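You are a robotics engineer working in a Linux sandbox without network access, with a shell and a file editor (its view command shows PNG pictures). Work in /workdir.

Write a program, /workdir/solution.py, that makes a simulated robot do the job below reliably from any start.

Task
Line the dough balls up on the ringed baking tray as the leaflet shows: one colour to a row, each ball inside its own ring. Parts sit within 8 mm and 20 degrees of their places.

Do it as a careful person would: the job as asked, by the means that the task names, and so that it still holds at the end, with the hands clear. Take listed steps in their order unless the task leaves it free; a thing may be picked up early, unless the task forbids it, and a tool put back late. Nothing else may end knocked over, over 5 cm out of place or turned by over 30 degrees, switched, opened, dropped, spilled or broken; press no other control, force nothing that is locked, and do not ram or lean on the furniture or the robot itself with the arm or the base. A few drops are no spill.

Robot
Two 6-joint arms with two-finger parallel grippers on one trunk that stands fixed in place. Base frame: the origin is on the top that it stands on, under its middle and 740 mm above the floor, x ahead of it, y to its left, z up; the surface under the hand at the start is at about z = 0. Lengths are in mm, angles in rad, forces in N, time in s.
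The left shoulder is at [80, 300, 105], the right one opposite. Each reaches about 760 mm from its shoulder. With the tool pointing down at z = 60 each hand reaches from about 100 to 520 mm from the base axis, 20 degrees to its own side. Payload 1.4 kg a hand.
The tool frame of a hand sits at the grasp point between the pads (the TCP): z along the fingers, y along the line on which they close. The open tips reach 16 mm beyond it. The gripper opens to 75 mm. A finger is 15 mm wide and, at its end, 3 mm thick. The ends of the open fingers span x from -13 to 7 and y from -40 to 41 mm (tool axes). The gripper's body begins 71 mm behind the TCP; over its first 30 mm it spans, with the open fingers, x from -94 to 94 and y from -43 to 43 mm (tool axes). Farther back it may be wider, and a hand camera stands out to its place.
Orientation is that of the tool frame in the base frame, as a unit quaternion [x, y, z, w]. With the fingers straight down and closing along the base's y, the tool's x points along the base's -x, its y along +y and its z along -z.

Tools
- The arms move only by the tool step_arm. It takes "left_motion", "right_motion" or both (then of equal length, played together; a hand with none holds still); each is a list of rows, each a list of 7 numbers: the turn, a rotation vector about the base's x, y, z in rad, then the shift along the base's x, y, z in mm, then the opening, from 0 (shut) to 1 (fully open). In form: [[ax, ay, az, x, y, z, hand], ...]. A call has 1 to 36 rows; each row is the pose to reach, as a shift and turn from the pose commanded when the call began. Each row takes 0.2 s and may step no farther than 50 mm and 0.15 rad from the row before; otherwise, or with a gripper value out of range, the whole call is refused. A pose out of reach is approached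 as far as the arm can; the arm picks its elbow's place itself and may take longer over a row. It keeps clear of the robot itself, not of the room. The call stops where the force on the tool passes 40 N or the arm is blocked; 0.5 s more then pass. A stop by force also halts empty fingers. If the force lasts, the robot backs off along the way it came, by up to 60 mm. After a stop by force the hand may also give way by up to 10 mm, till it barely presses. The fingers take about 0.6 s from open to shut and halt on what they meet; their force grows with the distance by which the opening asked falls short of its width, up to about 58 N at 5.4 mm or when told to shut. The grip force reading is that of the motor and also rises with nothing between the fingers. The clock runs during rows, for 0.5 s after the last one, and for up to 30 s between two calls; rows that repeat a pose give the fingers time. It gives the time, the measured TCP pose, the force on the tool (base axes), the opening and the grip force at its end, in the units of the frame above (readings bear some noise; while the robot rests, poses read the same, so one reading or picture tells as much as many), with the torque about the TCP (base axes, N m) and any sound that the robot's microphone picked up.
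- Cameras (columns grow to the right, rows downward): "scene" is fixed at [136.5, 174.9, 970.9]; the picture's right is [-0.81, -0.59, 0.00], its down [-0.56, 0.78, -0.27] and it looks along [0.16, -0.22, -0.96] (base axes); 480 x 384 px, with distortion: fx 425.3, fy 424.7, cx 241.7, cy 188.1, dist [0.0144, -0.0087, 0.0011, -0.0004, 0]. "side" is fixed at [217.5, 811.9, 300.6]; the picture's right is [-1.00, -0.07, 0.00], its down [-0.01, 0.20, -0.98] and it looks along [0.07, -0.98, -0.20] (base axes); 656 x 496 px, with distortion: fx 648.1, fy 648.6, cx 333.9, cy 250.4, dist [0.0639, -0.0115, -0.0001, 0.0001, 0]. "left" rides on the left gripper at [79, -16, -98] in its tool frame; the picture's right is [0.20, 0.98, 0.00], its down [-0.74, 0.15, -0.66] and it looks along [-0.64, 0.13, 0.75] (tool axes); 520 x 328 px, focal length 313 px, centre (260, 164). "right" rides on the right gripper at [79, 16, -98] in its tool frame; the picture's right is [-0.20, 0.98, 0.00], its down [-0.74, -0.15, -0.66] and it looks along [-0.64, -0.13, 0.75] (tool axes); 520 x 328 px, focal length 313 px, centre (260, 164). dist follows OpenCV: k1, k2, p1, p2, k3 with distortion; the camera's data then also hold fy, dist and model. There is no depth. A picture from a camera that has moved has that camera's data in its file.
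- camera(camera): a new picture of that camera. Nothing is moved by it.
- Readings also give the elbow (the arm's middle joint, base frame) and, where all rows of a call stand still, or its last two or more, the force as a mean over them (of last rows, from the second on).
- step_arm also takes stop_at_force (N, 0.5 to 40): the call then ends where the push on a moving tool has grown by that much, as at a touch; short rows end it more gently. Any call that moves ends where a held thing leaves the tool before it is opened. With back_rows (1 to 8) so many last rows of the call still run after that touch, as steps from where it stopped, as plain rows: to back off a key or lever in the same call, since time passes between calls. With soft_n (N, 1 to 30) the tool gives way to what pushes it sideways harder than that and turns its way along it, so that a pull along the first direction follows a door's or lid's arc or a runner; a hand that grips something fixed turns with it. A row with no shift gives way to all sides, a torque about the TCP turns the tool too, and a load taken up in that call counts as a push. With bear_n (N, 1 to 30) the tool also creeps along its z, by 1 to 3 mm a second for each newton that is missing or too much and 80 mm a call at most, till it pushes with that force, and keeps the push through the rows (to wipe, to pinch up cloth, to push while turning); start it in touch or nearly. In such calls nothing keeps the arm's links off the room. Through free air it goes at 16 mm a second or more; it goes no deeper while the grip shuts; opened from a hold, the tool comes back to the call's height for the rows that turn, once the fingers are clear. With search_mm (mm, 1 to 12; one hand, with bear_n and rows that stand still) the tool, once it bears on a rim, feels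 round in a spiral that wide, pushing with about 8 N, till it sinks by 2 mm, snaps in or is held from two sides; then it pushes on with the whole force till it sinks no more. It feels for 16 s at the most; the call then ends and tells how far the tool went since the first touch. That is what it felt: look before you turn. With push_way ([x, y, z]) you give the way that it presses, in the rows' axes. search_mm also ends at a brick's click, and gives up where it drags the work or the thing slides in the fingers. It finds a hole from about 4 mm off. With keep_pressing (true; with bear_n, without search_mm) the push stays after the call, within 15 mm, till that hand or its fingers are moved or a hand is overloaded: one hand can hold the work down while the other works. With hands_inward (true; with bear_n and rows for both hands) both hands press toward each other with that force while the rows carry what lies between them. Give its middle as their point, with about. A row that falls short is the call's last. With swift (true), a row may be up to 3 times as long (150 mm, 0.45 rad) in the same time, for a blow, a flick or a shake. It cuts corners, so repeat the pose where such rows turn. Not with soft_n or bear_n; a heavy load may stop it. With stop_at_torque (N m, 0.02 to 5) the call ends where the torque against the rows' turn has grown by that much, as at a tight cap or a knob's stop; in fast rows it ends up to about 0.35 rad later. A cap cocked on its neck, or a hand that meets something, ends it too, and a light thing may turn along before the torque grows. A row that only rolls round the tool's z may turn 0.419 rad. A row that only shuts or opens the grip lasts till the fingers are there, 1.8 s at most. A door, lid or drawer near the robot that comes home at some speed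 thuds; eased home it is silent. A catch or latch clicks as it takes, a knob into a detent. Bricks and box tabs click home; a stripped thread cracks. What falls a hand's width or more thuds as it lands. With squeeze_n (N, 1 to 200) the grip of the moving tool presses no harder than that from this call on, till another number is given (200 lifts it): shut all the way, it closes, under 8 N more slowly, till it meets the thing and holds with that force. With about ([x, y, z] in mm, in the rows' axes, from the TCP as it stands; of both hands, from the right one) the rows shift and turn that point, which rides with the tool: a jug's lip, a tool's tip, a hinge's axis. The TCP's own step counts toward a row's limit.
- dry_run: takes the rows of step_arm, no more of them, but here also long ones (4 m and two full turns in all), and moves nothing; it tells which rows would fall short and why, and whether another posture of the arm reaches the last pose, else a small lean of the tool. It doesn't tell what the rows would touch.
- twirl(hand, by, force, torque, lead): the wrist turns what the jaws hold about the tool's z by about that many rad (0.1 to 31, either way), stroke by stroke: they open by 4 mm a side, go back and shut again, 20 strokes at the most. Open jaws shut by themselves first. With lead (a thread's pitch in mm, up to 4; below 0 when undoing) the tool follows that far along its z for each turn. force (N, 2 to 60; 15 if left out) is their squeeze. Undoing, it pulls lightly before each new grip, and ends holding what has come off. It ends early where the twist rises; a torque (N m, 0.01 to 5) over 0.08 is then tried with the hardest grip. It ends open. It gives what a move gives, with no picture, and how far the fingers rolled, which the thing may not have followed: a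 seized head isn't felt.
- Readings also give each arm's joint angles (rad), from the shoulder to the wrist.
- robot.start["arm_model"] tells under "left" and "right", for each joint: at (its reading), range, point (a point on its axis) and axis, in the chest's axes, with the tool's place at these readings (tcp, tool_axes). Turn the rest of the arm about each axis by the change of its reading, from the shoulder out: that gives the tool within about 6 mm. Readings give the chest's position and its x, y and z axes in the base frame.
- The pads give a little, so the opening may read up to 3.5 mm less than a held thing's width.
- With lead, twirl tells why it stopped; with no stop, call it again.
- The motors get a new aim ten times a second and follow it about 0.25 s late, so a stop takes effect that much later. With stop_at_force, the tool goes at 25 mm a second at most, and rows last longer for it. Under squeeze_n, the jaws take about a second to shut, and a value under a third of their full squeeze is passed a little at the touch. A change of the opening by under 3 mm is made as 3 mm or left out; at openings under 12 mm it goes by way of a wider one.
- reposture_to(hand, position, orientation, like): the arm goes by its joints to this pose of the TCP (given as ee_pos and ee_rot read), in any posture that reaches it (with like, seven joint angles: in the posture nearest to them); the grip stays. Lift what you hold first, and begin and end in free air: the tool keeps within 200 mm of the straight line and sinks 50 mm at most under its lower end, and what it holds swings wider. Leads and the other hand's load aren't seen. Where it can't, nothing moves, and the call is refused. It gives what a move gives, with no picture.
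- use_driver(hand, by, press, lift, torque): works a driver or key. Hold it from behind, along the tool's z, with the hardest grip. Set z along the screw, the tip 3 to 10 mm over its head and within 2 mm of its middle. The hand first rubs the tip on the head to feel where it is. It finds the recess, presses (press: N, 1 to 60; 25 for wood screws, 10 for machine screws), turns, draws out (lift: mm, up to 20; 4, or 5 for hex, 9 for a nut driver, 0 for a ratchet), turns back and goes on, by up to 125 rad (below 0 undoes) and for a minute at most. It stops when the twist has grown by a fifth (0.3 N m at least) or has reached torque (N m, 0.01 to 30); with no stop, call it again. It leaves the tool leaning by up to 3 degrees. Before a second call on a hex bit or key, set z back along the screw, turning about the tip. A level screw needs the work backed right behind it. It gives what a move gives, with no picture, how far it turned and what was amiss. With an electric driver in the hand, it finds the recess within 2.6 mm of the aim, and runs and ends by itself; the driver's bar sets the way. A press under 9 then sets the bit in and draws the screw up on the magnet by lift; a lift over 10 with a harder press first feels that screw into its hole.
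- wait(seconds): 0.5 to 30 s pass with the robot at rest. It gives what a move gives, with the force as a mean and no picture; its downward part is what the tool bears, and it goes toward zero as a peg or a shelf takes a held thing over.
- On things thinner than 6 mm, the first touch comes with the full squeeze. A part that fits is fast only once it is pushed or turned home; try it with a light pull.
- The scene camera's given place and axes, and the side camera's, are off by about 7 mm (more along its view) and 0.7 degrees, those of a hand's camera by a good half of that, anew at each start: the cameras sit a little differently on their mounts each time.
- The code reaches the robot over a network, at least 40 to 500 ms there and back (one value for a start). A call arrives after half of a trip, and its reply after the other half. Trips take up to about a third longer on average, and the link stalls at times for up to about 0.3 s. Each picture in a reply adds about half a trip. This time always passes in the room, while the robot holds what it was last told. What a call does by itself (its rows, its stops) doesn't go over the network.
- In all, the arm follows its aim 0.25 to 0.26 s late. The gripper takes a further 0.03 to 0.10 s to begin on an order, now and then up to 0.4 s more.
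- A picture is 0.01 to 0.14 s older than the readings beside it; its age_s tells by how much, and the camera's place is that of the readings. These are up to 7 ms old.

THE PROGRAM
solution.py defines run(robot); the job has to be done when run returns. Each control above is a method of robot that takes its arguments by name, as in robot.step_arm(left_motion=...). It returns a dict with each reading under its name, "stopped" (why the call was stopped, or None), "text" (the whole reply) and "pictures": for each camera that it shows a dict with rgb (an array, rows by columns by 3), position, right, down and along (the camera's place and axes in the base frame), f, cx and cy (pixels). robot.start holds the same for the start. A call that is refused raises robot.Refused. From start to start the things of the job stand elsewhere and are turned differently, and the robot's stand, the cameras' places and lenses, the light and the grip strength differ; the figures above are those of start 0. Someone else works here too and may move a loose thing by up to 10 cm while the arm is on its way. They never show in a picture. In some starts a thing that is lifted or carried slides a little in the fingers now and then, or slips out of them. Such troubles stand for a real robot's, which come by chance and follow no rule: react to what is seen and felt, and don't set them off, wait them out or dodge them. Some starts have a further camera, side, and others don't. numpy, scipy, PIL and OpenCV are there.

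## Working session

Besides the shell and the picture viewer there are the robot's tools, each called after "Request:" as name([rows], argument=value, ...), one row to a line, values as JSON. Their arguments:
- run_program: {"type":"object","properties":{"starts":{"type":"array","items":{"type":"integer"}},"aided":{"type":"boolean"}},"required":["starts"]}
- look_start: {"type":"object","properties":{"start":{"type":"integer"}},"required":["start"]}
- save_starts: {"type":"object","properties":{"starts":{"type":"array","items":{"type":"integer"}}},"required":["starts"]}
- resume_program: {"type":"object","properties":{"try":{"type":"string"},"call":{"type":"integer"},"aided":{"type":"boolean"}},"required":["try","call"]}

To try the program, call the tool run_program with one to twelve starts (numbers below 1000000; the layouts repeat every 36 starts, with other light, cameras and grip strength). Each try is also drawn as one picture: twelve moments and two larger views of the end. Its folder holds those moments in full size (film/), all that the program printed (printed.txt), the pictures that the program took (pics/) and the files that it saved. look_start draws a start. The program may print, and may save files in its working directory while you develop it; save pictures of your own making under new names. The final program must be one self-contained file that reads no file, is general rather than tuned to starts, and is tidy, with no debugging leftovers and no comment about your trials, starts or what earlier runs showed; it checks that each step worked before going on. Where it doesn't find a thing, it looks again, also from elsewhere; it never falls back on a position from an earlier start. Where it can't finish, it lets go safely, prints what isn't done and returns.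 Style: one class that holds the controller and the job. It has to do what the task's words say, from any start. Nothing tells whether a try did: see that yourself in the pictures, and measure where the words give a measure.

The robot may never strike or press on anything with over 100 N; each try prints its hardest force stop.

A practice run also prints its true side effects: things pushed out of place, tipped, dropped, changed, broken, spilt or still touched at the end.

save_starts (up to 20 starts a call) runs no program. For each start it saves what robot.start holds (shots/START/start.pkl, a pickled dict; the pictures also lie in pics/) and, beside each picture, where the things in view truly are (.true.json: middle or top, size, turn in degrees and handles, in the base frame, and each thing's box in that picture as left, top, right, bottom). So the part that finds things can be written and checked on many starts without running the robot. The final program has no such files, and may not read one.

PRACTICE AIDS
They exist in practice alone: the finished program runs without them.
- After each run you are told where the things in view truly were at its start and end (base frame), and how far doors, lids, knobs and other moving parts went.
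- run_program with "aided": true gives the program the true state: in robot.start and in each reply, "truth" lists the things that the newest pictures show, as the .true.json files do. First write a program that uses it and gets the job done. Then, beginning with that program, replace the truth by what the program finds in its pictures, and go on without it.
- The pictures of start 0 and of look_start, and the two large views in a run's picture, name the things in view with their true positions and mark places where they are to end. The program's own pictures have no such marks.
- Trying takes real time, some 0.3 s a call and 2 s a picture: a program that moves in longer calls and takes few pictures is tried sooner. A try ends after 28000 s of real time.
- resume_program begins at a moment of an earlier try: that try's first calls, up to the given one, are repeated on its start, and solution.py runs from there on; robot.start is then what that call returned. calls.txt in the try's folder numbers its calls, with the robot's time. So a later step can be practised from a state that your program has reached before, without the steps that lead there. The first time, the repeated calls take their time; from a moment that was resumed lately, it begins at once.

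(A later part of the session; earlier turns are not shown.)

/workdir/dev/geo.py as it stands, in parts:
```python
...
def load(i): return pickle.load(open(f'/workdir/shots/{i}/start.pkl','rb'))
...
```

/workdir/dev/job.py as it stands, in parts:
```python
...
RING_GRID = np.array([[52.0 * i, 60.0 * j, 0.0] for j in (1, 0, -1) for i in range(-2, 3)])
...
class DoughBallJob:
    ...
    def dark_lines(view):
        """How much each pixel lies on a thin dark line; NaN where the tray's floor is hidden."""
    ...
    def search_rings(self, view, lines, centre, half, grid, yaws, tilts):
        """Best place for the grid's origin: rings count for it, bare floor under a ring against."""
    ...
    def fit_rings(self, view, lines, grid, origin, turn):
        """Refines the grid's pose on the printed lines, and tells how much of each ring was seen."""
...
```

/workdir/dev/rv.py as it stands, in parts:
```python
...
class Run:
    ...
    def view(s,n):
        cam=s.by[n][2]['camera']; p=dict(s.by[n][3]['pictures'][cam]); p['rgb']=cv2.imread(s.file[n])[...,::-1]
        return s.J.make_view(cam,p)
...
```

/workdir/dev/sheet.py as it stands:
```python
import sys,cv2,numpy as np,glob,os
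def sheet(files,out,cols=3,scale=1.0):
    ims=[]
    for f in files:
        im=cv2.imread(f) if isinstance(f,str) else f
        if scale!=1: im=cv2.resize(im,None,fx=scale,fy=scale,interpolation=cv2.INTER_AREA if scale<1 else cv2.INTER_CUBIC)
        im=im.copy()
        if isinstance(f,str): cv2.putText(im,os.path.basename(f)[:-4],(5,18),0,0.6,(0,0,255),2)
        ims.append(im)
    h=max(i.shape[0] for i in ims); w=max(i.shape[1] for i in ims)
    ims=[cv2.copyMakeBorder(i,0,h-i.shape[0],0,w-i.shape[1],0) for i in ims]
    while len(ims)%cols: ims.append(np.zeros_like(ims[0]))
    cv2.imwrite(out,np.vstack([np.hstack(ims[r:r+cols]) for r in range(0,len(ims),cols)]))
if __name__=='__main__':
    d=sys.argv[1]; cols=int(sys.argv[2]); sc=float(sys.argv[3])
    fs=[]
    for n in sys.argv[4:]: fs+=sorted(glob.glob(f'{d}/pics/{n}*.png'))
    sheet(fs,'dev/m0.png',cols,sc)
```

View /workdir/runs/009_start15/film.png

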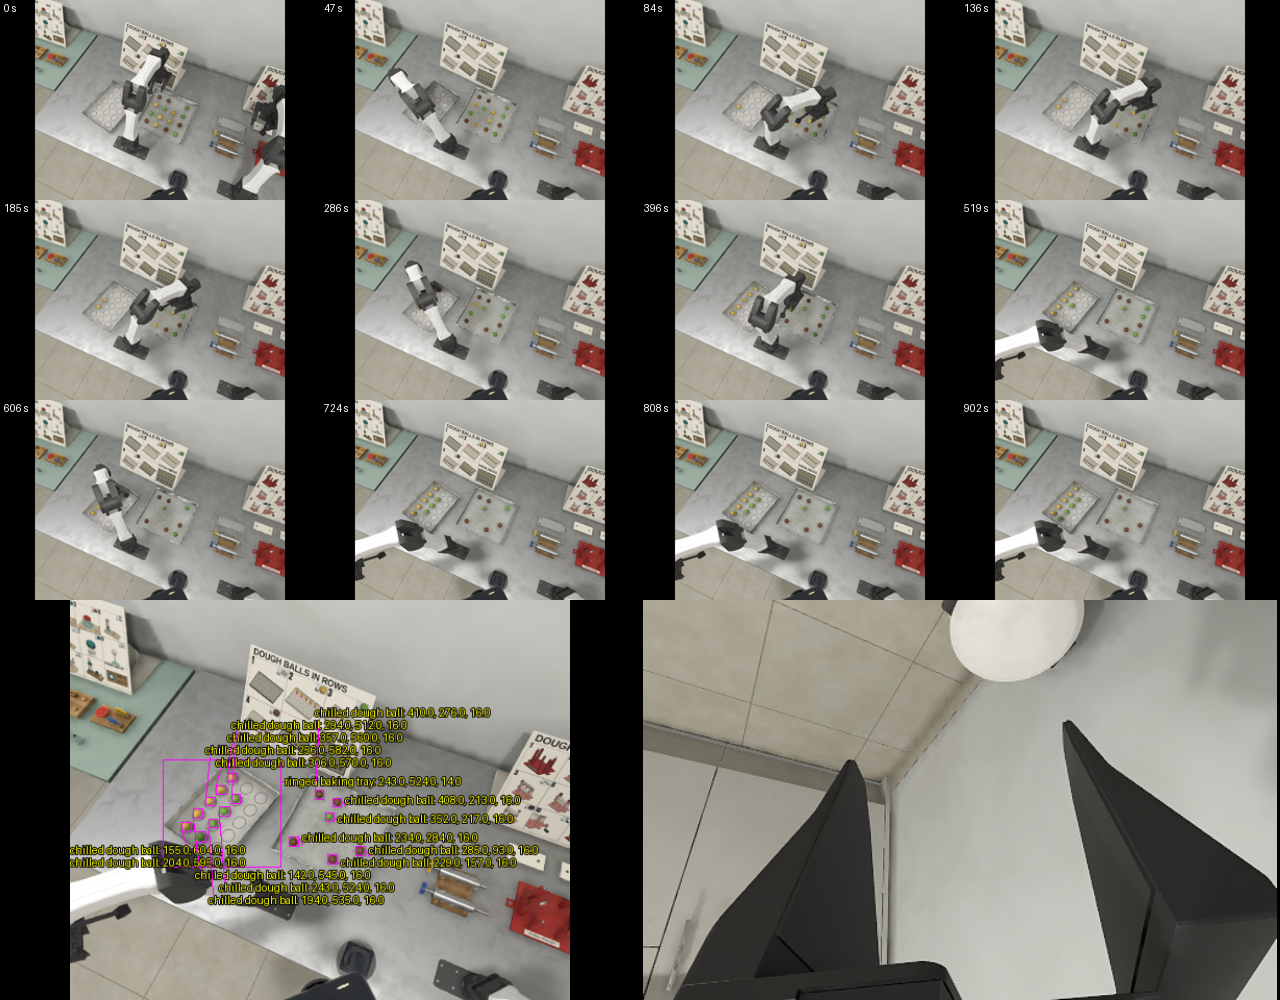

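```bash
cd /workdir; grep -n "held \|width" runs/009*/trace.txt | awk '{print}' | sed -n 1,140p | cut -c1-130; cat runs/009*/printed.txt
```

```text
10:  29.5   width 16 23.5 N 2.3 z 19.0 F [1.3, 0.1, 2.6] fix [18.7, 5.3, -3.6]
11:  36.1    held [-1.9, 0.0, 8.0] -> [-1.6, 0.7, 6.8] raw [-0.6, 0.5, 5.5] 0.83
14:  39.5    held [-1.6, 0.7, 6.8] -> [-1.3, 0.5, 6.4] raw [-0.2, 0.3, 5.0] 0.81
17:  42.1    held [-1.3, 0.5, 6.4] -> [-1.1, 0.5, 6.1] raw [0.1, 0.3, 4.7] 0.86
19:  44.7   width 24 46.2 N 0.1 z 21.6 F [0.9, 0.4, 0.6] fix [18.7, 5.3, -3.6]
28:  61.4 STOP 36 stopped in row 3 (left hand): the held thing left the tool; the commanded pose is now the measured one
29:  61.4   width 35 22.1 N 3.9 z 19.6 F [-2.4, 0.9, 1.6] fix [18.2, 4.3, -3.5]
30:  67.9    held [-0.6, 0.0, 8.2] -> [-1.0, 1.0, 8.7] raw [-2.6, 1.3, 10.8] 0.72
32:  72.8    held [-1.0, 1.0, 8.7] -> [-1.2, 0.9, 8.5] raw [-1.9, 1.1, 9.5] 0.70
34:  76.1    held [-1.2, 0.9, 8.5] -> [-1.1, 0.6, 8.0] raw [-0.7, 0.6, 7.5] 0.73
36:  78.7    held [-1.1, 0.6, 8.0] -> [-1.1, 0.7, 7.9] raw [-1.0, 0.7, 7.8] 0.75
37:  81.2   width 45 46.2 N 0.1 z 20.1 F [2.2, 0.0, -0.4] fix [18.2, 4.3, -3.5]
39:  83.7   width 48 46.2 N 0.1 z 67.8 F [0.0, 1.3, -1.7] fix [18.2, 4.3, -3.5]
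47: 111.6 STOP 61 stopped in row 3 (left hand): the held thing left the tool; the commanded pose is now the measured one
48: 111.6   width 60 21.0 N 5.4 z 19.0 F [0.4, 0.8, 3.7] fix [18.4, 3.1, -3.6]
49: 118.3    held [-1.7, -0.0, 7.5] -> [-1.4, 0.7, 7.2] raw [-0.3, 0.5, 5.8] 0.78
52: 121.7    held [-1.4, 0.7, 7.2] -> [-1.2, 0.6, 7.1] raw [-0.2, 0.4, 5.8] 0.83
55: 124.4    held [-1.2, 0.6, 7.1] -> [-0.8, 0.4, 6.6] raw [0.9, 0.1, 4.4] 0.78
57: 126.9   width 68 46.5 N 0.1 z 21.9 F [-0.9, 1.3, 0.9] fix [18.4, 3.1, -3.6]
66: 144.1 STOP 80 stopped in row 3 (left hand): the held thing left the tool; the commanded pose is now the measured one
67: 144.1   width 79 22.1 N 4.3 z 19.0 F [-2.0, 0.8, 1.5] fix [19.2, 5.5, -3.3]
68: 150.4    held [-2.3, 0.0, 7.8] -> [-2.3, 0.6, 6.4] raw [-2.6, 0.6, 6.7] 0.61
70: 155.2    held [-2.3, 0.6, 6.4] -> [-2.5, 0.4, 6.8] raw [-3.1, 0.5, 7.5] 0.81
72: 158.3    held [-2.5, 0.4, 6.8] -> [-2.6, 0.4, 6.9] raw [-3.1, 0.5, 7.5] 0.83
74: 160.9    held [-2.6, 0.4, 6.9] -> [-2.8, 0.4, 6.9] raw [-3.4, 0.6, 7.7] 0.84
75: 163.5   width 89 45.9 N 0.1 z 19.0 F [2.0, -1.2, 4.1] fix [19.2, 5.5, -3.3]
77: 166.1   width 92 46.2 N 0.0 z 67.0 F [1.1, 0.0, -1.4] fix [19.2, 5.5, -3.3]
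85: 193.6   width 104 23.5 N 2.4 z 18.9 F [-0.8, 1.2, 1.2] fix [18.1, 4.0, -3.4]
86: 199.9    held [-1.8, 0.0, 6.8] -> [-1.5, 0.6, 6.8] raw [-0.3, 0.3, 5.3] 0.91
89: 203.3    held [-1.5, 0.6, 6.8] -> [-1.3, 0.6, 6.5] raw [-0.4, 0.4, 5.3] 0.91
92: 206.0    held [-1.3, 0.6, 6.5] -> [-1.0, 0.4, 6.0] raw [0.0, 0.2, 4.7] 0.91
94: 208.7   width 112 46.5 N 0.0 z 22.3 F [-0.5, -1.3, 0.1] fix [18.1, 4.0, -3.4]
103: 225.1 STOP 124 stopped in row 3 (left hand): the held thing left the tool; the commanded pose is now the measured one
104: 225.1   width 123 22.1 N 4.0 z 18.7 F [-0.6, 0.6, 3.3] fix [19.6, 6.2, -4.1]
105: 231.2    held [-2.7, 0.0, 7.3] -> [-2.7, 1.0, 7.6] raw [-2.5, 1.0, 7.4] 0.72
106: 235.7    held [-2.7, 1.0, 7.6] -> [-2.7, 1.0, 7.6] raw [-2.6, 1.0, 7.6] 0.75
108: 238.7    held [-2.7, 1.0, 7.6] -> [-2.6, 1.0, 7.4] raw [-2.3, 0.9, 7.0] 0.81
110: 241.3    held [-2.6, 1.0, 7.4] -> [-2.6, 0.8, 7.4] raw [-2.6, 0.8, 7.4] 0.77
111: 243.8   width 133 45.9 N 0.0 z 18.8 F [0.0, 0.1, 0.4] fix [19.6, 6.2, -4.1]
113: 246.3   width 136 45.9 N 0.0 z 67.1 F [0.1, 1.7, -1.9] fix [19.6, 6.2, -4.1]
121: 273.1   width 148 23.5 N 2.4 z 18.8 F [-2.4, 0.8, 3.9] fix [18.6, 4.6, -3.5]
122: 280.0    held [-2.2, -0.0, 7.3] -> [-1.9, 0.9, 6.8] raw [-0.7, 0.6, 5.3] 0.86
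125: 283.3    held [-1.9, 0.9, 6.8] -> [-1.6, 0.6, 6.4] raw [-0.4, 0.3, 4.9] 0.81
128: 286.0    held [-1.6, 0.6, 6.4] -> [-1.2, 0.5, 6.1] raw [0.3, 0.2, 4.1] 0.69
130: 288.5   width 156 46.2 N 0.0 z 21.3 F [-1.3, -0.9, 1.4] fix [18.6, 4.6, -3.5]
139: 305.5 STOP 168 stopped in row 3 (left hand): the held thing left the tool; the commanded pose is now the measured one
140: 305.5   width 167 21.8 N 5.0 z 18.8 F [-0.7, -0.2, 1.4] fix [20.5, 5.9, -3.5]
141: 313.4    held [-1.6, 0.0, 7.3] -> [-2.2, 1.4, 7.8] raw [-4.4, 1.8, 10.6] 0.69
143: 319.8    held [-2.2, 1.4, 7.8] -> [-3.2, 1.9, 10.0] raw [-7.0, 2.8, 15.2] 0.66
144: 324.6   width 173 45.9 N 0.1 z 27.3 F [0.5, 0.4, -1.0] fix [20.5, 5.9, -3.5]
152: 352.5   width 188 23.2 N 2.1 z 18.7 F [1.1, 0.7, 1.7] fix [19.6, 6.5, -3.6]
153: 358.8    held [-1.3, 0.0, 7.5] -> [-1.2, 1.3, 6.9] raw [-1.0, 1.2, 6.6] 1.00
156: 362.1    held [-1.2, 1.3, 6.9] -> [-1.1, 1.2, 6.6] raw [-0.6, 1.1, 6.0] 1.00
159: 364.8    held [-1.1, 1.2, 6.6] -> [-0.9, 1.1, 6.6] raw [-0.3, 1.0, 5.8] 1.00
161: 367.5   width 196 46.2 N 0.0 z 21.9 F [0.7, 1.9, -0.2] fix [19.6, 6.5, -3.6]
170: 384.6 STOP 208 stopped in row 3 (left hand): the held thing left the tool; the commanded pose is now the measured one
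171: 384.6   width 207 22.4 N 3.9 z 18.5 F [0.4, -0.4, 3.3] fix [19.2, 5.9, -4.6]
172: 390.7    held [-2.5, 0.0, 7.6] -> [-2.7, 1.4, 7.5] raw [-3.3, 1.6, 8.3] 0.83
174: 395.2    held [-2.7, 1.4, 7.5] -> [-2.8, 1.3, 7.5] raw [-3.0, 1.4, 7.8] 0.66
175: 400.1   width 213 46.2 N 0.0 z 28.0 F [-2.0, -0.3, 0.2] fix [19.2, 5.9, -4.6]
183: 428.4   width 228 23.5 N 1.7 z 18.4 F [0.1, -1.2, 2.5] fix [19.3, 6.7, -4.4]
184: 434.2    held [-0.7, 0.0, 7.6] -> [-0.4, 1.4, 7.1] raw [0.5, 1.2, 5.8] 0.69
187: 437.4    held [-0.4, 1.4, 7.1] -> [-0.1, 1.2, 6.9] raw [1.0, 1.0, 5.3] 0.72
190: 440.1    held [-0.1, 1.2, 6.9] -> [0.1, 1.1, 6.6] raw [1.0, 0.9, 5.4] 0.66
192: 442.4   width 236 46.2 N 0.0 z 22.0 F [0.1, 0.4, 0.1] fix [19.3, 6.7, -4.4]
201: 459.0 STOP 248 stopped in row 3 (left hand): the held thing left the tool; the commanded pose is now the measured one
202: 459.0   width 247 22.1 N 5.6 z 18.5 F [2.7, -0.9, 2.2] fix [19.1, 3.6, -4.0]
203: 464.9    held [-1.8, 0.0, 7.1] -> [-2.0, 1.5, 7.2] raw [-2.9, 1.6, 8.4] 0.55
205: 469.3    held [-2.0, 1.5, 7.2] -> [-2.6, 1.0, 8.4] raw [-5.1, 1.5, 11.6] 0.58
206: 474.2   width 253 46.2 N 0.0 z 27.6 F [-1.0, 1.2, -1.4] fix [19.1, 3.6, -4.0]
215: 504.1 STOP 270 stopped in row 3 (left hand): the held thing left the tool; the commanded pose is now the measured one
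216: 504.1   width 269 23.5 N 0.1 z 18.8 F [-0.6, -0.5, 2.3] fix [19.7, 6.0, -4.7]
217: 512.1   width 273 45.9 N 0.0 z 69.7 F [-1.6, -0.7, -0.2] fix [19.7, 6.0, -4.7]
225: 535.3   width 284 45.9 N 0.1 z 17.6 F [-1.4, 0.9, 9.5] fix [19.7, 6.0, -4.7]
235: 563.3   width 298 45.9 N 0.1 z 18.1 F [-0.2, -0.8, 8.8] fix [19.7, 6.0, -4.7]
244: 593.6   width 313 23.5 N 3.8 z 19.0 F [2.3, -2.7, 7.7] fix [20.7, 2.9, -4.1]
245: 600.1    held [-2.3, -0.0, 8.1] -> [-2.3, 1.2, 9.1] raw [-2.2, 1.2, 8.9] 0.70
248: 603.5    held [-2.3, 1.2, 9.1] -> [-2.1, 0.8, 8.9] raw [-1.4, 0.7, 8.0] 0.77
251: 606.3    held [-2.1, 0.8, 8.9] -> [-1.9, 0.7, 8.7] raw [-1.0, 0.6, 7.5] 0.69
253: 608.8   width 321 46.5 N 0.1 z 22.8 F [1.7, 1.3, 0.5] fix [20.7, 2.9, -4.1]
262: 626.5 STOP 333 stopped in row 3 (left hand): the held thing left the tool; the commanded pose is now the measured one
263: 626.5   width 332 22.1 N 5.5 z 19.8 F [0.0, -0.3, 2.3] fix [17.9, 1.8, -3.7]
264: 634.5    held [-1.5, -0.0, 8.1] -> [-1.9, 1.3, 9.7] raw [-3.8, 1.7, 12.2] 0.81
267: 637.9    held [-1.9, 1.3, 9.7] -> [-1.9, 0.8, 9.1] raw [-1.9, 0.8, 9.1] 0.77
270: 640.6    held [-1.9, 0.8, 9.1] -> [-2.0, 1.1, 9.7] raw [-2.6, 1.2, 10.4] 0.72
272: 643.1   width 340 45.9 N 0.2 z 24.2 F [1.1, 1.4, 1.1] fix [17.9, 1.8, -3.7]
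286: 660.7   width 354 45.9 N 0.0 z 17.3 F [1.0, 0.9, 17.0] fix [19.6, 12.4, -0.2]
294: 691.7   width 368 23.2 N 2.2 z 19.2 F [-3.6, 2.0, 2.4] fix [22.7, 3.8, -4.9]
295: 698.1    held [-2.1, -0.0, 8.8] -> [-1.9, 1.5, 9.6] raw [-1.0, 1.3, 8.4] 0.81
297: 702.8    held [-1.9, 1.5, 9.6] -> [-1.6, 1.5, 8.7] raw [-0.4, 1.2, 7.1] 0.92
299: 705.8    held [-1.6, 1.5, 8.7] -> [-1.4, 1.4, 8.3] raw [-0.4, 1.2, 7.1] 0.92
301: 708.4    held [-1.4, 1.4, 8.3] -> [-1.2, 1.3, 7.9] raw [-0.4, 1.2, 6.9] 0.91
302: 711.0   width 378 46.2 N 0.0 z 19.9 F [3.5, -0.9, 5.5] fix [22.7, 3.8, -4.9]
304: 713.6   width 381 46.2 N 0.1 z 61.0 F [1.3, 0.9, -2.1] fix [22.7, 3.8, -4.9]
314: 744.1   width 395 23.8 N 3.1 z 19.0 F [2.5, -0.7, 5.3] fix [22.0, 2.6, -5.1]
315: 746.2 STOP 397 stopped in row 5 (left hand): the held thing left the tool; the commanded pose is now the measured one
316: 752.3   width 400 45.6 N 0.0 z 70.4 F [0.1, 0.0, 0.0] fix [22.0, 2.6, -5.1]
337: 793.6   width 426 45.1 N 0.2 z 17.5 F [-4.7, 5.9, 23.0] fix [22.0, 2.6, -5.1]
347: 827.3   width 439 45.6 N 0.0 z 17.6 F [0.3, 2.4, 16.9] fix [22.0, 2.6, -5.1]
356: 858.8   width 454 23.5 N 2.4 z 19.5 F [0.3, 0.1, 4.5] fix [22.5, 3.2, -4.5]
357: 866.0    held [-3.1, -0.0, 8.6] -> [-2.1, -0.0, 6.2] raw [2.1, -0.9, 0.8] 0.55
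360: 869.1    held [-2.1, -0.0, 6.2] -> [-2.2, 0.9, 6.9] raw [-2.6, 1.0, 7.5] 0.78
363: 871.8    held [-2.2, 0.9, 6.9] -> [-2.3, 1.0, 7.1] raw [-2.8, 1.1, 7.8] 0.78
365: 874.5   width 462 46.2 N 0.0 z 22.6 F [0.8, 1.5, 1.0] fix [22.5, 3.2, -4.5]
376: 890.6   width 473 46.2 N 0.1 z 16.8 F [0.3, -0.6, 16.7] fix [17.4, 10.9, 0.4]
Looking again: another ball lies where this one is to go.
Looking again: another ball lies where this one is to go.
Looking again: the ringed tray is no longer where it was.
Looking again: another ball lies where this one is to go.
Could not put the ball back: another ball lies where this one is to go.
Looking again: another ball lies where this one is to go.
Could not put the ball back: another ball lies where this one is to go.
Looking again: another ball lies where this one is to go.
Could not put the ball back: another ball lies where this one is to go.
Looking again: the green ball has left the fingers.
Looking again: the move was cut short (stopped in row 6 (left hand): the force on the tool passed its limit at 41 N (the readings are from after the stop); the commanded pose is now the measured one).
Looking again: the move was cut short (stopped in row 6 (left hand): the force on the tool passed its limit at 40 N (the readings are from after the stop); the commanded pose is now the measured one).
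Looking again: the move was cut short (stopped in row 3 (left hand): the force on the tool passed its limit at 49 N (the readings are from after the stop); the commanded pose is now the measured one).
Looking again: another ball lies where this one is to go.
Looking again: the move was cut short (stopped in row 5 (left hand): the held thing left the tool; the commanded pose is now the measured one).
Could not put the ball back: the green ball has left the fingers.
Looking again: the fingers do not come to rest round the green ball.
Looking again: the move was cut short (stopped in row 3 (left hand): the force on the tool passed its limit at 48 N (the readings are from after the stop); the commanded pose is now the measured one).
Looking again: the move was cut short (stopped in row 3 (left hand): the force on the tool passed its limit at 51 N (the readings are from after the stop); the commanded pose is now the measured one).
Not done: the green row lacks 1 of its 5 balls.
Not done: the brown row lacks 5 of its 5 balls.
```

```bash
cd /workdir; grep -n "SURVEY\|TEXT\|MOVE" runs/009*/trace.txt | cut -c1-230 | head -30; python3 - <<'E'
import sys; sys.path.insert(0,'dev')
from rv import *
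R=Run('009')
for n,name,k,r in R.log:
    if 'truth' in r and name=='camera' and k['camera']=='scene':
        print(n,[ (t['name'],t['centre'],t.get('turn')) for t in r['truth'] if 'tray' in t['name']])
import json,glob
S=set()
for f in glob.glob('shots/*/pics/000_scene.true.json'):
    d=json.load(open(f)); d=d if isinstance(d,list) else d.get('things',d)
    for t in d:
        if 'ball' in t['name']: S.add(tuple(t['size']))
print(S)
E
```

```text
3:   7.0 SURVEY 15 empty [0, 1, 2, 3, 4, 5, 6, 7, 8, 9, 10, 11, 12, 13, 14] ('tray', [225.0, 515.0], -13, 'off', [224.1, 232.4, 285.1, 284.5, 165.6, 355.0, 347.5, 296.8, 164.3, 355.9, 224.1, 344.6, 173.4, 238.0, 181.2])
5:  17.6 MOVE left yellow [269.3, 215.0] r 225.9 [0.0, 0.0] -> [188.1, 583.8] r 311.3 [0.0, 0.0] ring 1 cost 0.0
23:  47.2 MOVE left yellow [269.1, 153.0] r 255.6 [0.0, 0.0] -> [288.1, 561.3] r 346.9 [0.0, 0.0] ring 3 cost 0.0
41:  92.5 SURVEY 15 empty [0, 2, 3, 4, 5, 6, 7, 8, 9, 10, 11, 12, 13, 14] ('tray', [225.0, 515.0], -13, 'off', [284.9, 232.3, 1.6, 284.5, 165.6, 355.0, 347.4, 224.0, 164.3, 296.8, 344.6, 355.9, 173.3, 238.0, 181.3])
42:  92.5 MOVE left yellow [270.4, 153.1] r 256.6 [0.0, -15.0] -> [238.1, 572.5] r 325.5 [0.0, -15.0] ring 2 cost 0.0
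61: 129.4 MOVE left yellow [325.6, 150.6] r 304.7 [0.0, 15.0] -> [288.1, 561.3] r 346.8 [0.0, 33.0] ring 3 cost 0.2
79: 174.9 SURVEY 15 empty [0, 3, 4, 5, 6, 7, 8, 9, 10, 11, 12, 13, 14] ('tray', [225.0, 515.0], -13, 'off', [232.4, 1.6, 354.9, 284.4, 0.7, 165.7, 224.2, 355.8, 296.7, 347.5, 164.3, 344.6, 173.4, 181.2, 238.0])
80: 174.9 MOVE left yellow [326.1, 150.8] r 305.1 [0.0, 15.0] -> [338.0, 550.1] r 373.9 [0.0, 50.0] ring 4 cost 0.3
98: 211.3 MOVE left yellow [334.9, 270.6] r 276.4 [0.0, 15.0] -> [138.0, 594.9] r 305.1 [0.0, 50.0] ring 0 cost 0.4
115: 254.5 SURVEY 15 empty [0, 3, 5, 6, 7, 8, 9, 10, 11, 12, 13, 14] ('tray', [225.0, 515.0], -13, 'off', [1.5, 232.5, 165.1, 0.7, 355.4, 0.7, 347.7, 297.0, 355.9, 344.7, 224.1, 173.5, 164.1, 181.3, 238.1])
116: 254.5 MOVE left yellow [215.3, 218.4] r 175.4 [0.0, -15.0] -> [288.0, 561.3] r 346.8 [0.0, -33.0] ring 3 cost 0.5
134: 291.1 MOVE left yellow [335.4, 271.3] r 276.9 [0.0, -15.0] -> [138.0, 594.9] r 305.1 [0.0, -70.0] ring 0 cost 0.5
146: 334.5 SURVEY 15 empty [0, 5, 6, 7, 8, 9, 10, 11, 12, 13, 14] ('tray', [225.0, 515.0], -13, 'off', [1.5, 0.6, 1.3, 164.8, 355.4, 0.7, 347.6, 296.9, 344.8, 164.2, 224.2, 355.9, 173.5, 238.1, 181.2])
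147: 334.5 MOVE left yellow [336.0, 271.7] r 277.5 [0.0, 0.0] -> [138.0, 595.0] r 305.1 [0.0, 0.0] ring 0 cost 0.7
165: 370.1 MOVE left green [271.1, 276.0] r 212.4 [0.0, 0.0] -> [175.4, 526.1] r 253.8 [0.0, 0.0] ring 6 cost 0.0
177: 410.0 SURVEY 15 empty [5, 6, 7, 8, 9, 10, 11, 12, 13, 14] ('tray', [225.0, 515.0], -13, 'off', [1.6, 1.1, 0.8, 355.9, 1.5, 0.9, 297.5, 162.9, 348.1, 224.6, 356.5, 345.3, 174.1, 238.6, 181.5])
178: 410.0 MOVE left green [272.2, 277.1] r 213.4 [0.0, 0.0] -> [225.5, 514.9] r 271.3 [0.0, 0.0] ring 7 cost 0.0
196: 444.9 MOVE left green [331.0, 211.0] r 285.2 [0.0, 0.0] -> [275.5, 503.7] r 296.6 [0.0, 0.0] ring 8 cost 0.0
208: 484.2 SURVEY 15 empty [5, 6, 8, 9, 10, 11, 12, 13, 14] ('tray', [225.0, 515.0], -13, 'off', [1.5, 1.1, 0.5, 1.3, 356.0, 0.8, 297.8, 224.2, 345.6, 0.4, 348.5, 356.6, 174.4, 238.9, 181.8])
209: 484.2 TEXT 260 dry_run left hand would fall short: row 13 (row 13: joint 4 at its end (1 is at the shoulder); short by 36.0 mm and 4.992 rad; another posture of the arm reaches the last pose)
210: 484.2 MOVE left green [331.6, 211.5] r 285.6 [0.0, 15.0] -> [275.4, 503.7] r 296.5 [0.0, 33.0] ring 8 cost 0.1
219: 518.6 SURVEY 15 empty [5, 6, 8, 9, 10, 11, 12, 13, 14] ('tray', [225.0, 515.0], -13, 'off', [1.6, 1.1, 1.3, 0.6, 356.3, 0.7, 297.8, 345.8, 356.8, 348.7, 0.4, 174.4, 239.1, 182.1, 223.3])
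220: 518.6 MOVE left green [332.5, 212.5] r 286.2 [0.0, 15.0] -> [325.4, 492.5] r 327.8 [0.0, 33.0] ring 9 cost 0.1
227: 545.6 SURVEY 15 empty [5, 6, 8, 9, 10, 11, 12, 13, 14] ('tray', [225.0, 515.0], -13, 'off', [1.5, 1.1, 0.7, 1.4, 356.4, 0.8, 297.8, 345.8, 348.5, 356.7, 0.6, 174.5, 239.0, 182.0, 223.2])
228: 545.6 TEXT 290 dry_run left hand would fall short: row 13 (row 13: joint 4 at its end (1 is at the shoulder); short by 36.0 mm and 4.939 rad; another posture of the arm reaches the last pose)
229: 545.6 TEXT 291 dry_run left hand would fall short: row 16 (row 16: joint 4 at its end (1 is at the shoulder); short by 7.0 mm and 4.66 rad; another posture of the arm reaches the last pose)
230: 545.6 MOVE left green [332.5, 212.5] r 286.2 [0.0, -15.0] -> [325.4, 492.5] r 327.9 [0.0, 33.0] ring 9 cost 0.2
237: 573.6 SURVEY 15 empty [5, 6, 8, 9, 10, 11, 12, 13, 14] ('tray', [225.0, 515.0], -13, 'off', [1.5, 1.3, 0.6, 356.3, 1.4, 0.8, 297.7, 345.7, 348.5, 356.6, 0.5, 174.5, 238.9, 223.3, 181.9])
238: 573.6 TEXT 304 dry_run left hand would fall short: row 13 (row 13: joint 4 at its end (1 is at the shoulder); short by 36.0 mm and 5.009 rad; another posture of the arm reaches the last pose)
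239: 573.6 MOVE left green [324.9, 89.4] r 338.4 [0.0, -33.0] -> [275.4, 503.7] r 296.5 [0.0, -33.0] ring 8 cost 0.3
5 [('ringed baking tray', [243.0, 524.0, 14.0], None)]
51 [('ringed baking tray', [243.0, 524.0, 14.0], None)]
95 [('ringed baking tray', [243.0, 524.0, 14.0], None)]
139 [('ringed baking tray', [243.0, 524.0, 14.0], None)]
179 [('ringed baking tray', [243.0, 524.0, 14.0], None)]
219 [('ringed baking tray', [243.0, 524.0, 14.0], None)]
259 [('ringed baking tray', [243.0, 524.0, 14.0], None)]
277 [('ringed baking tray', [243.0, 524.0, 14.0], None)]
289 [('ringed baking tray', [243.0, 524.0, 14.0], None)]
303 [('ringed baking tray', [243.0, 524.0, 14.0], None)]
359 [('ringed baking tray', [243.0, 524.0, 14.0], None)]
384 [('ringed baking tray', [243.0, 524.0, 14.0], None)]
404 [('ringed baking tray', [243.0, 524.0, 14.0], None)]
430 [('ringed baking tray', [243.0, 524.0, 14.0], None)]
444 [('ringed baking tray', [243.0, 524.0, 14.0], None)]
478 [('ringed baking tray', [243.0, 524.0, 14.0], None)]
{(27.0, 27.0, 25.0)}
```

```bash
cd /workdir; python3 - <<'E'
import sys; sys.path.insert(0,'dev')
from rv import *
R=Run('009')
print([(n,round(R.by[n][3].get('t',0),1)) for n in R.file if 75<n<95])
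J=R.J
n=[n for n in R.file if 149<R.by[n][3]['t']<152][0]
v=R.view(n); lines=J.dark_lines(v)
ring=3; grid=RING_GRID-RING_GRID[ring]
exp=np.array([306.7,571.9,0.])
tilts = list(product(np.radians([-5, -2.5, 0, 2.5, 5]), repeat=2))
for y0 in (-12.6,):
  yaws=np.radians(y0+np.arange(-8,9,2))
  for half in (140,30):
    b=J.search_rings(v,lines,exp,half,grid,yaws,tilts); print(half,b.score,b.origin,np.degrees(b.turn.as_euler('ZYX')))
im=cv2.imread(R.file[n]); l=np.nan_to_num(np.clip(lines,0,1)*255,nan=100).astype(np.uint8)
sheet([im,cv2.cvtColor(l,cv2.COLOR_GRAY2BGR)],'dev/m0.png',2,1.3)
E
```

```text
[(77, 0), (79, 0), (83, 0), (85, 0), (87, 0), (89, 0), (92, 0)]Traceback (most recent call last):
  File "<stdin>", line 6, in <module>
KeyError: 't'
```

View /workdir/dev/m0.png

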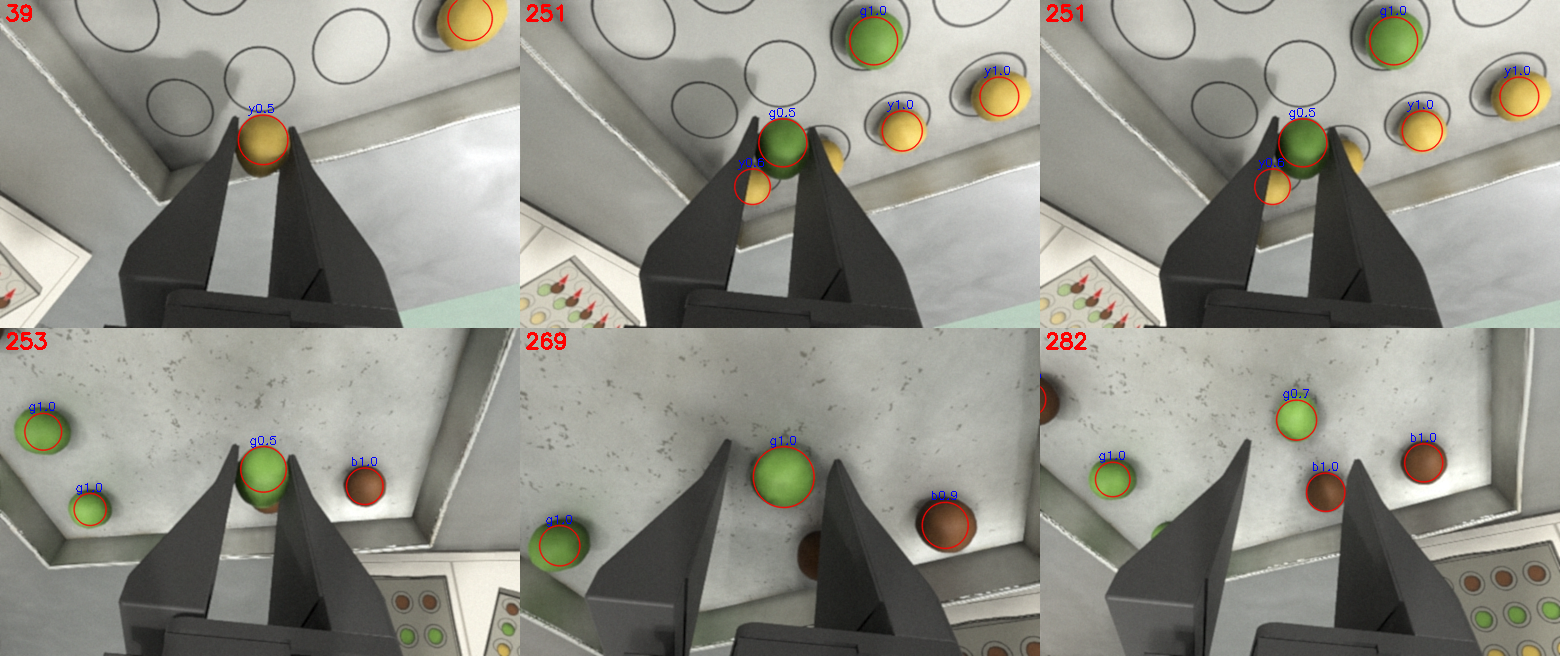

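```bash
cd /workdir; python3 - <<'E'
import sys; sys.path.insert(0,'dev')
from rv import *
R=Run('009')
J=R.J
n=83
v=R.view(n); lines=J.dark_lines(v)
ring=3; grid=RING_GRID-RING_GRID[ring]
exp=np.array([306.7,571.9,0.])
tilts = list(product(np.radians([-5, -2.5, 0, 2.5, 5]), repeat=2))
for y0 in (-12.6,):
  yaws=np.radians(y0+np.arange(-8,9,2))
  for half in (140,30):
    b=J.search_rings(v,lines,exp,half,grid,yaws,tilts); print(half,b.score,b.origin,np.degrees(b.turn.as_euler('ZYX')))
    t=J.fit_rings(v,lines,grid,b.origin,b.turn); print(t.origin,t.found,t.visible)
im=cv2.imread(R.file[n]); l=np.nan_to_num(np.clip(lines,0,1)*255,nan=100).astype(np.uint8)
sheet([im,cv2.cvtColor(l,cv2.COLOR_GRAY2BGR)],'dev/m0.png',2,1.3)
E
```

```text
140 2.9229727 [304.7 572.9   0. ] [-8.6  0.   0. ]
[304.42 572.31   3.12] [0.   0.   0.4  1.   0.62 0.   0.   0.   0.6  1.   0.   0.   0.   0.   0.55] [0.   0.   0.4  1.   0.62 0.   0.   0.   0.6  1.   0.   0.   0.   0.   0.55]
30 0.67252594 [303.71 571.89  -0.26] [-20.57  -5.56  -0.58]
[304.77 572.43   2.18] [0.   0.   0.07 1.   0.15 0.   0.   0.   0.05 0.15 0.   0.   0.   0.   0.  ] [0.   0.   0.53 1.   0.75 0.   0.   0.   0.47 1.   0.   0.   0.   0.   0.33]
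```

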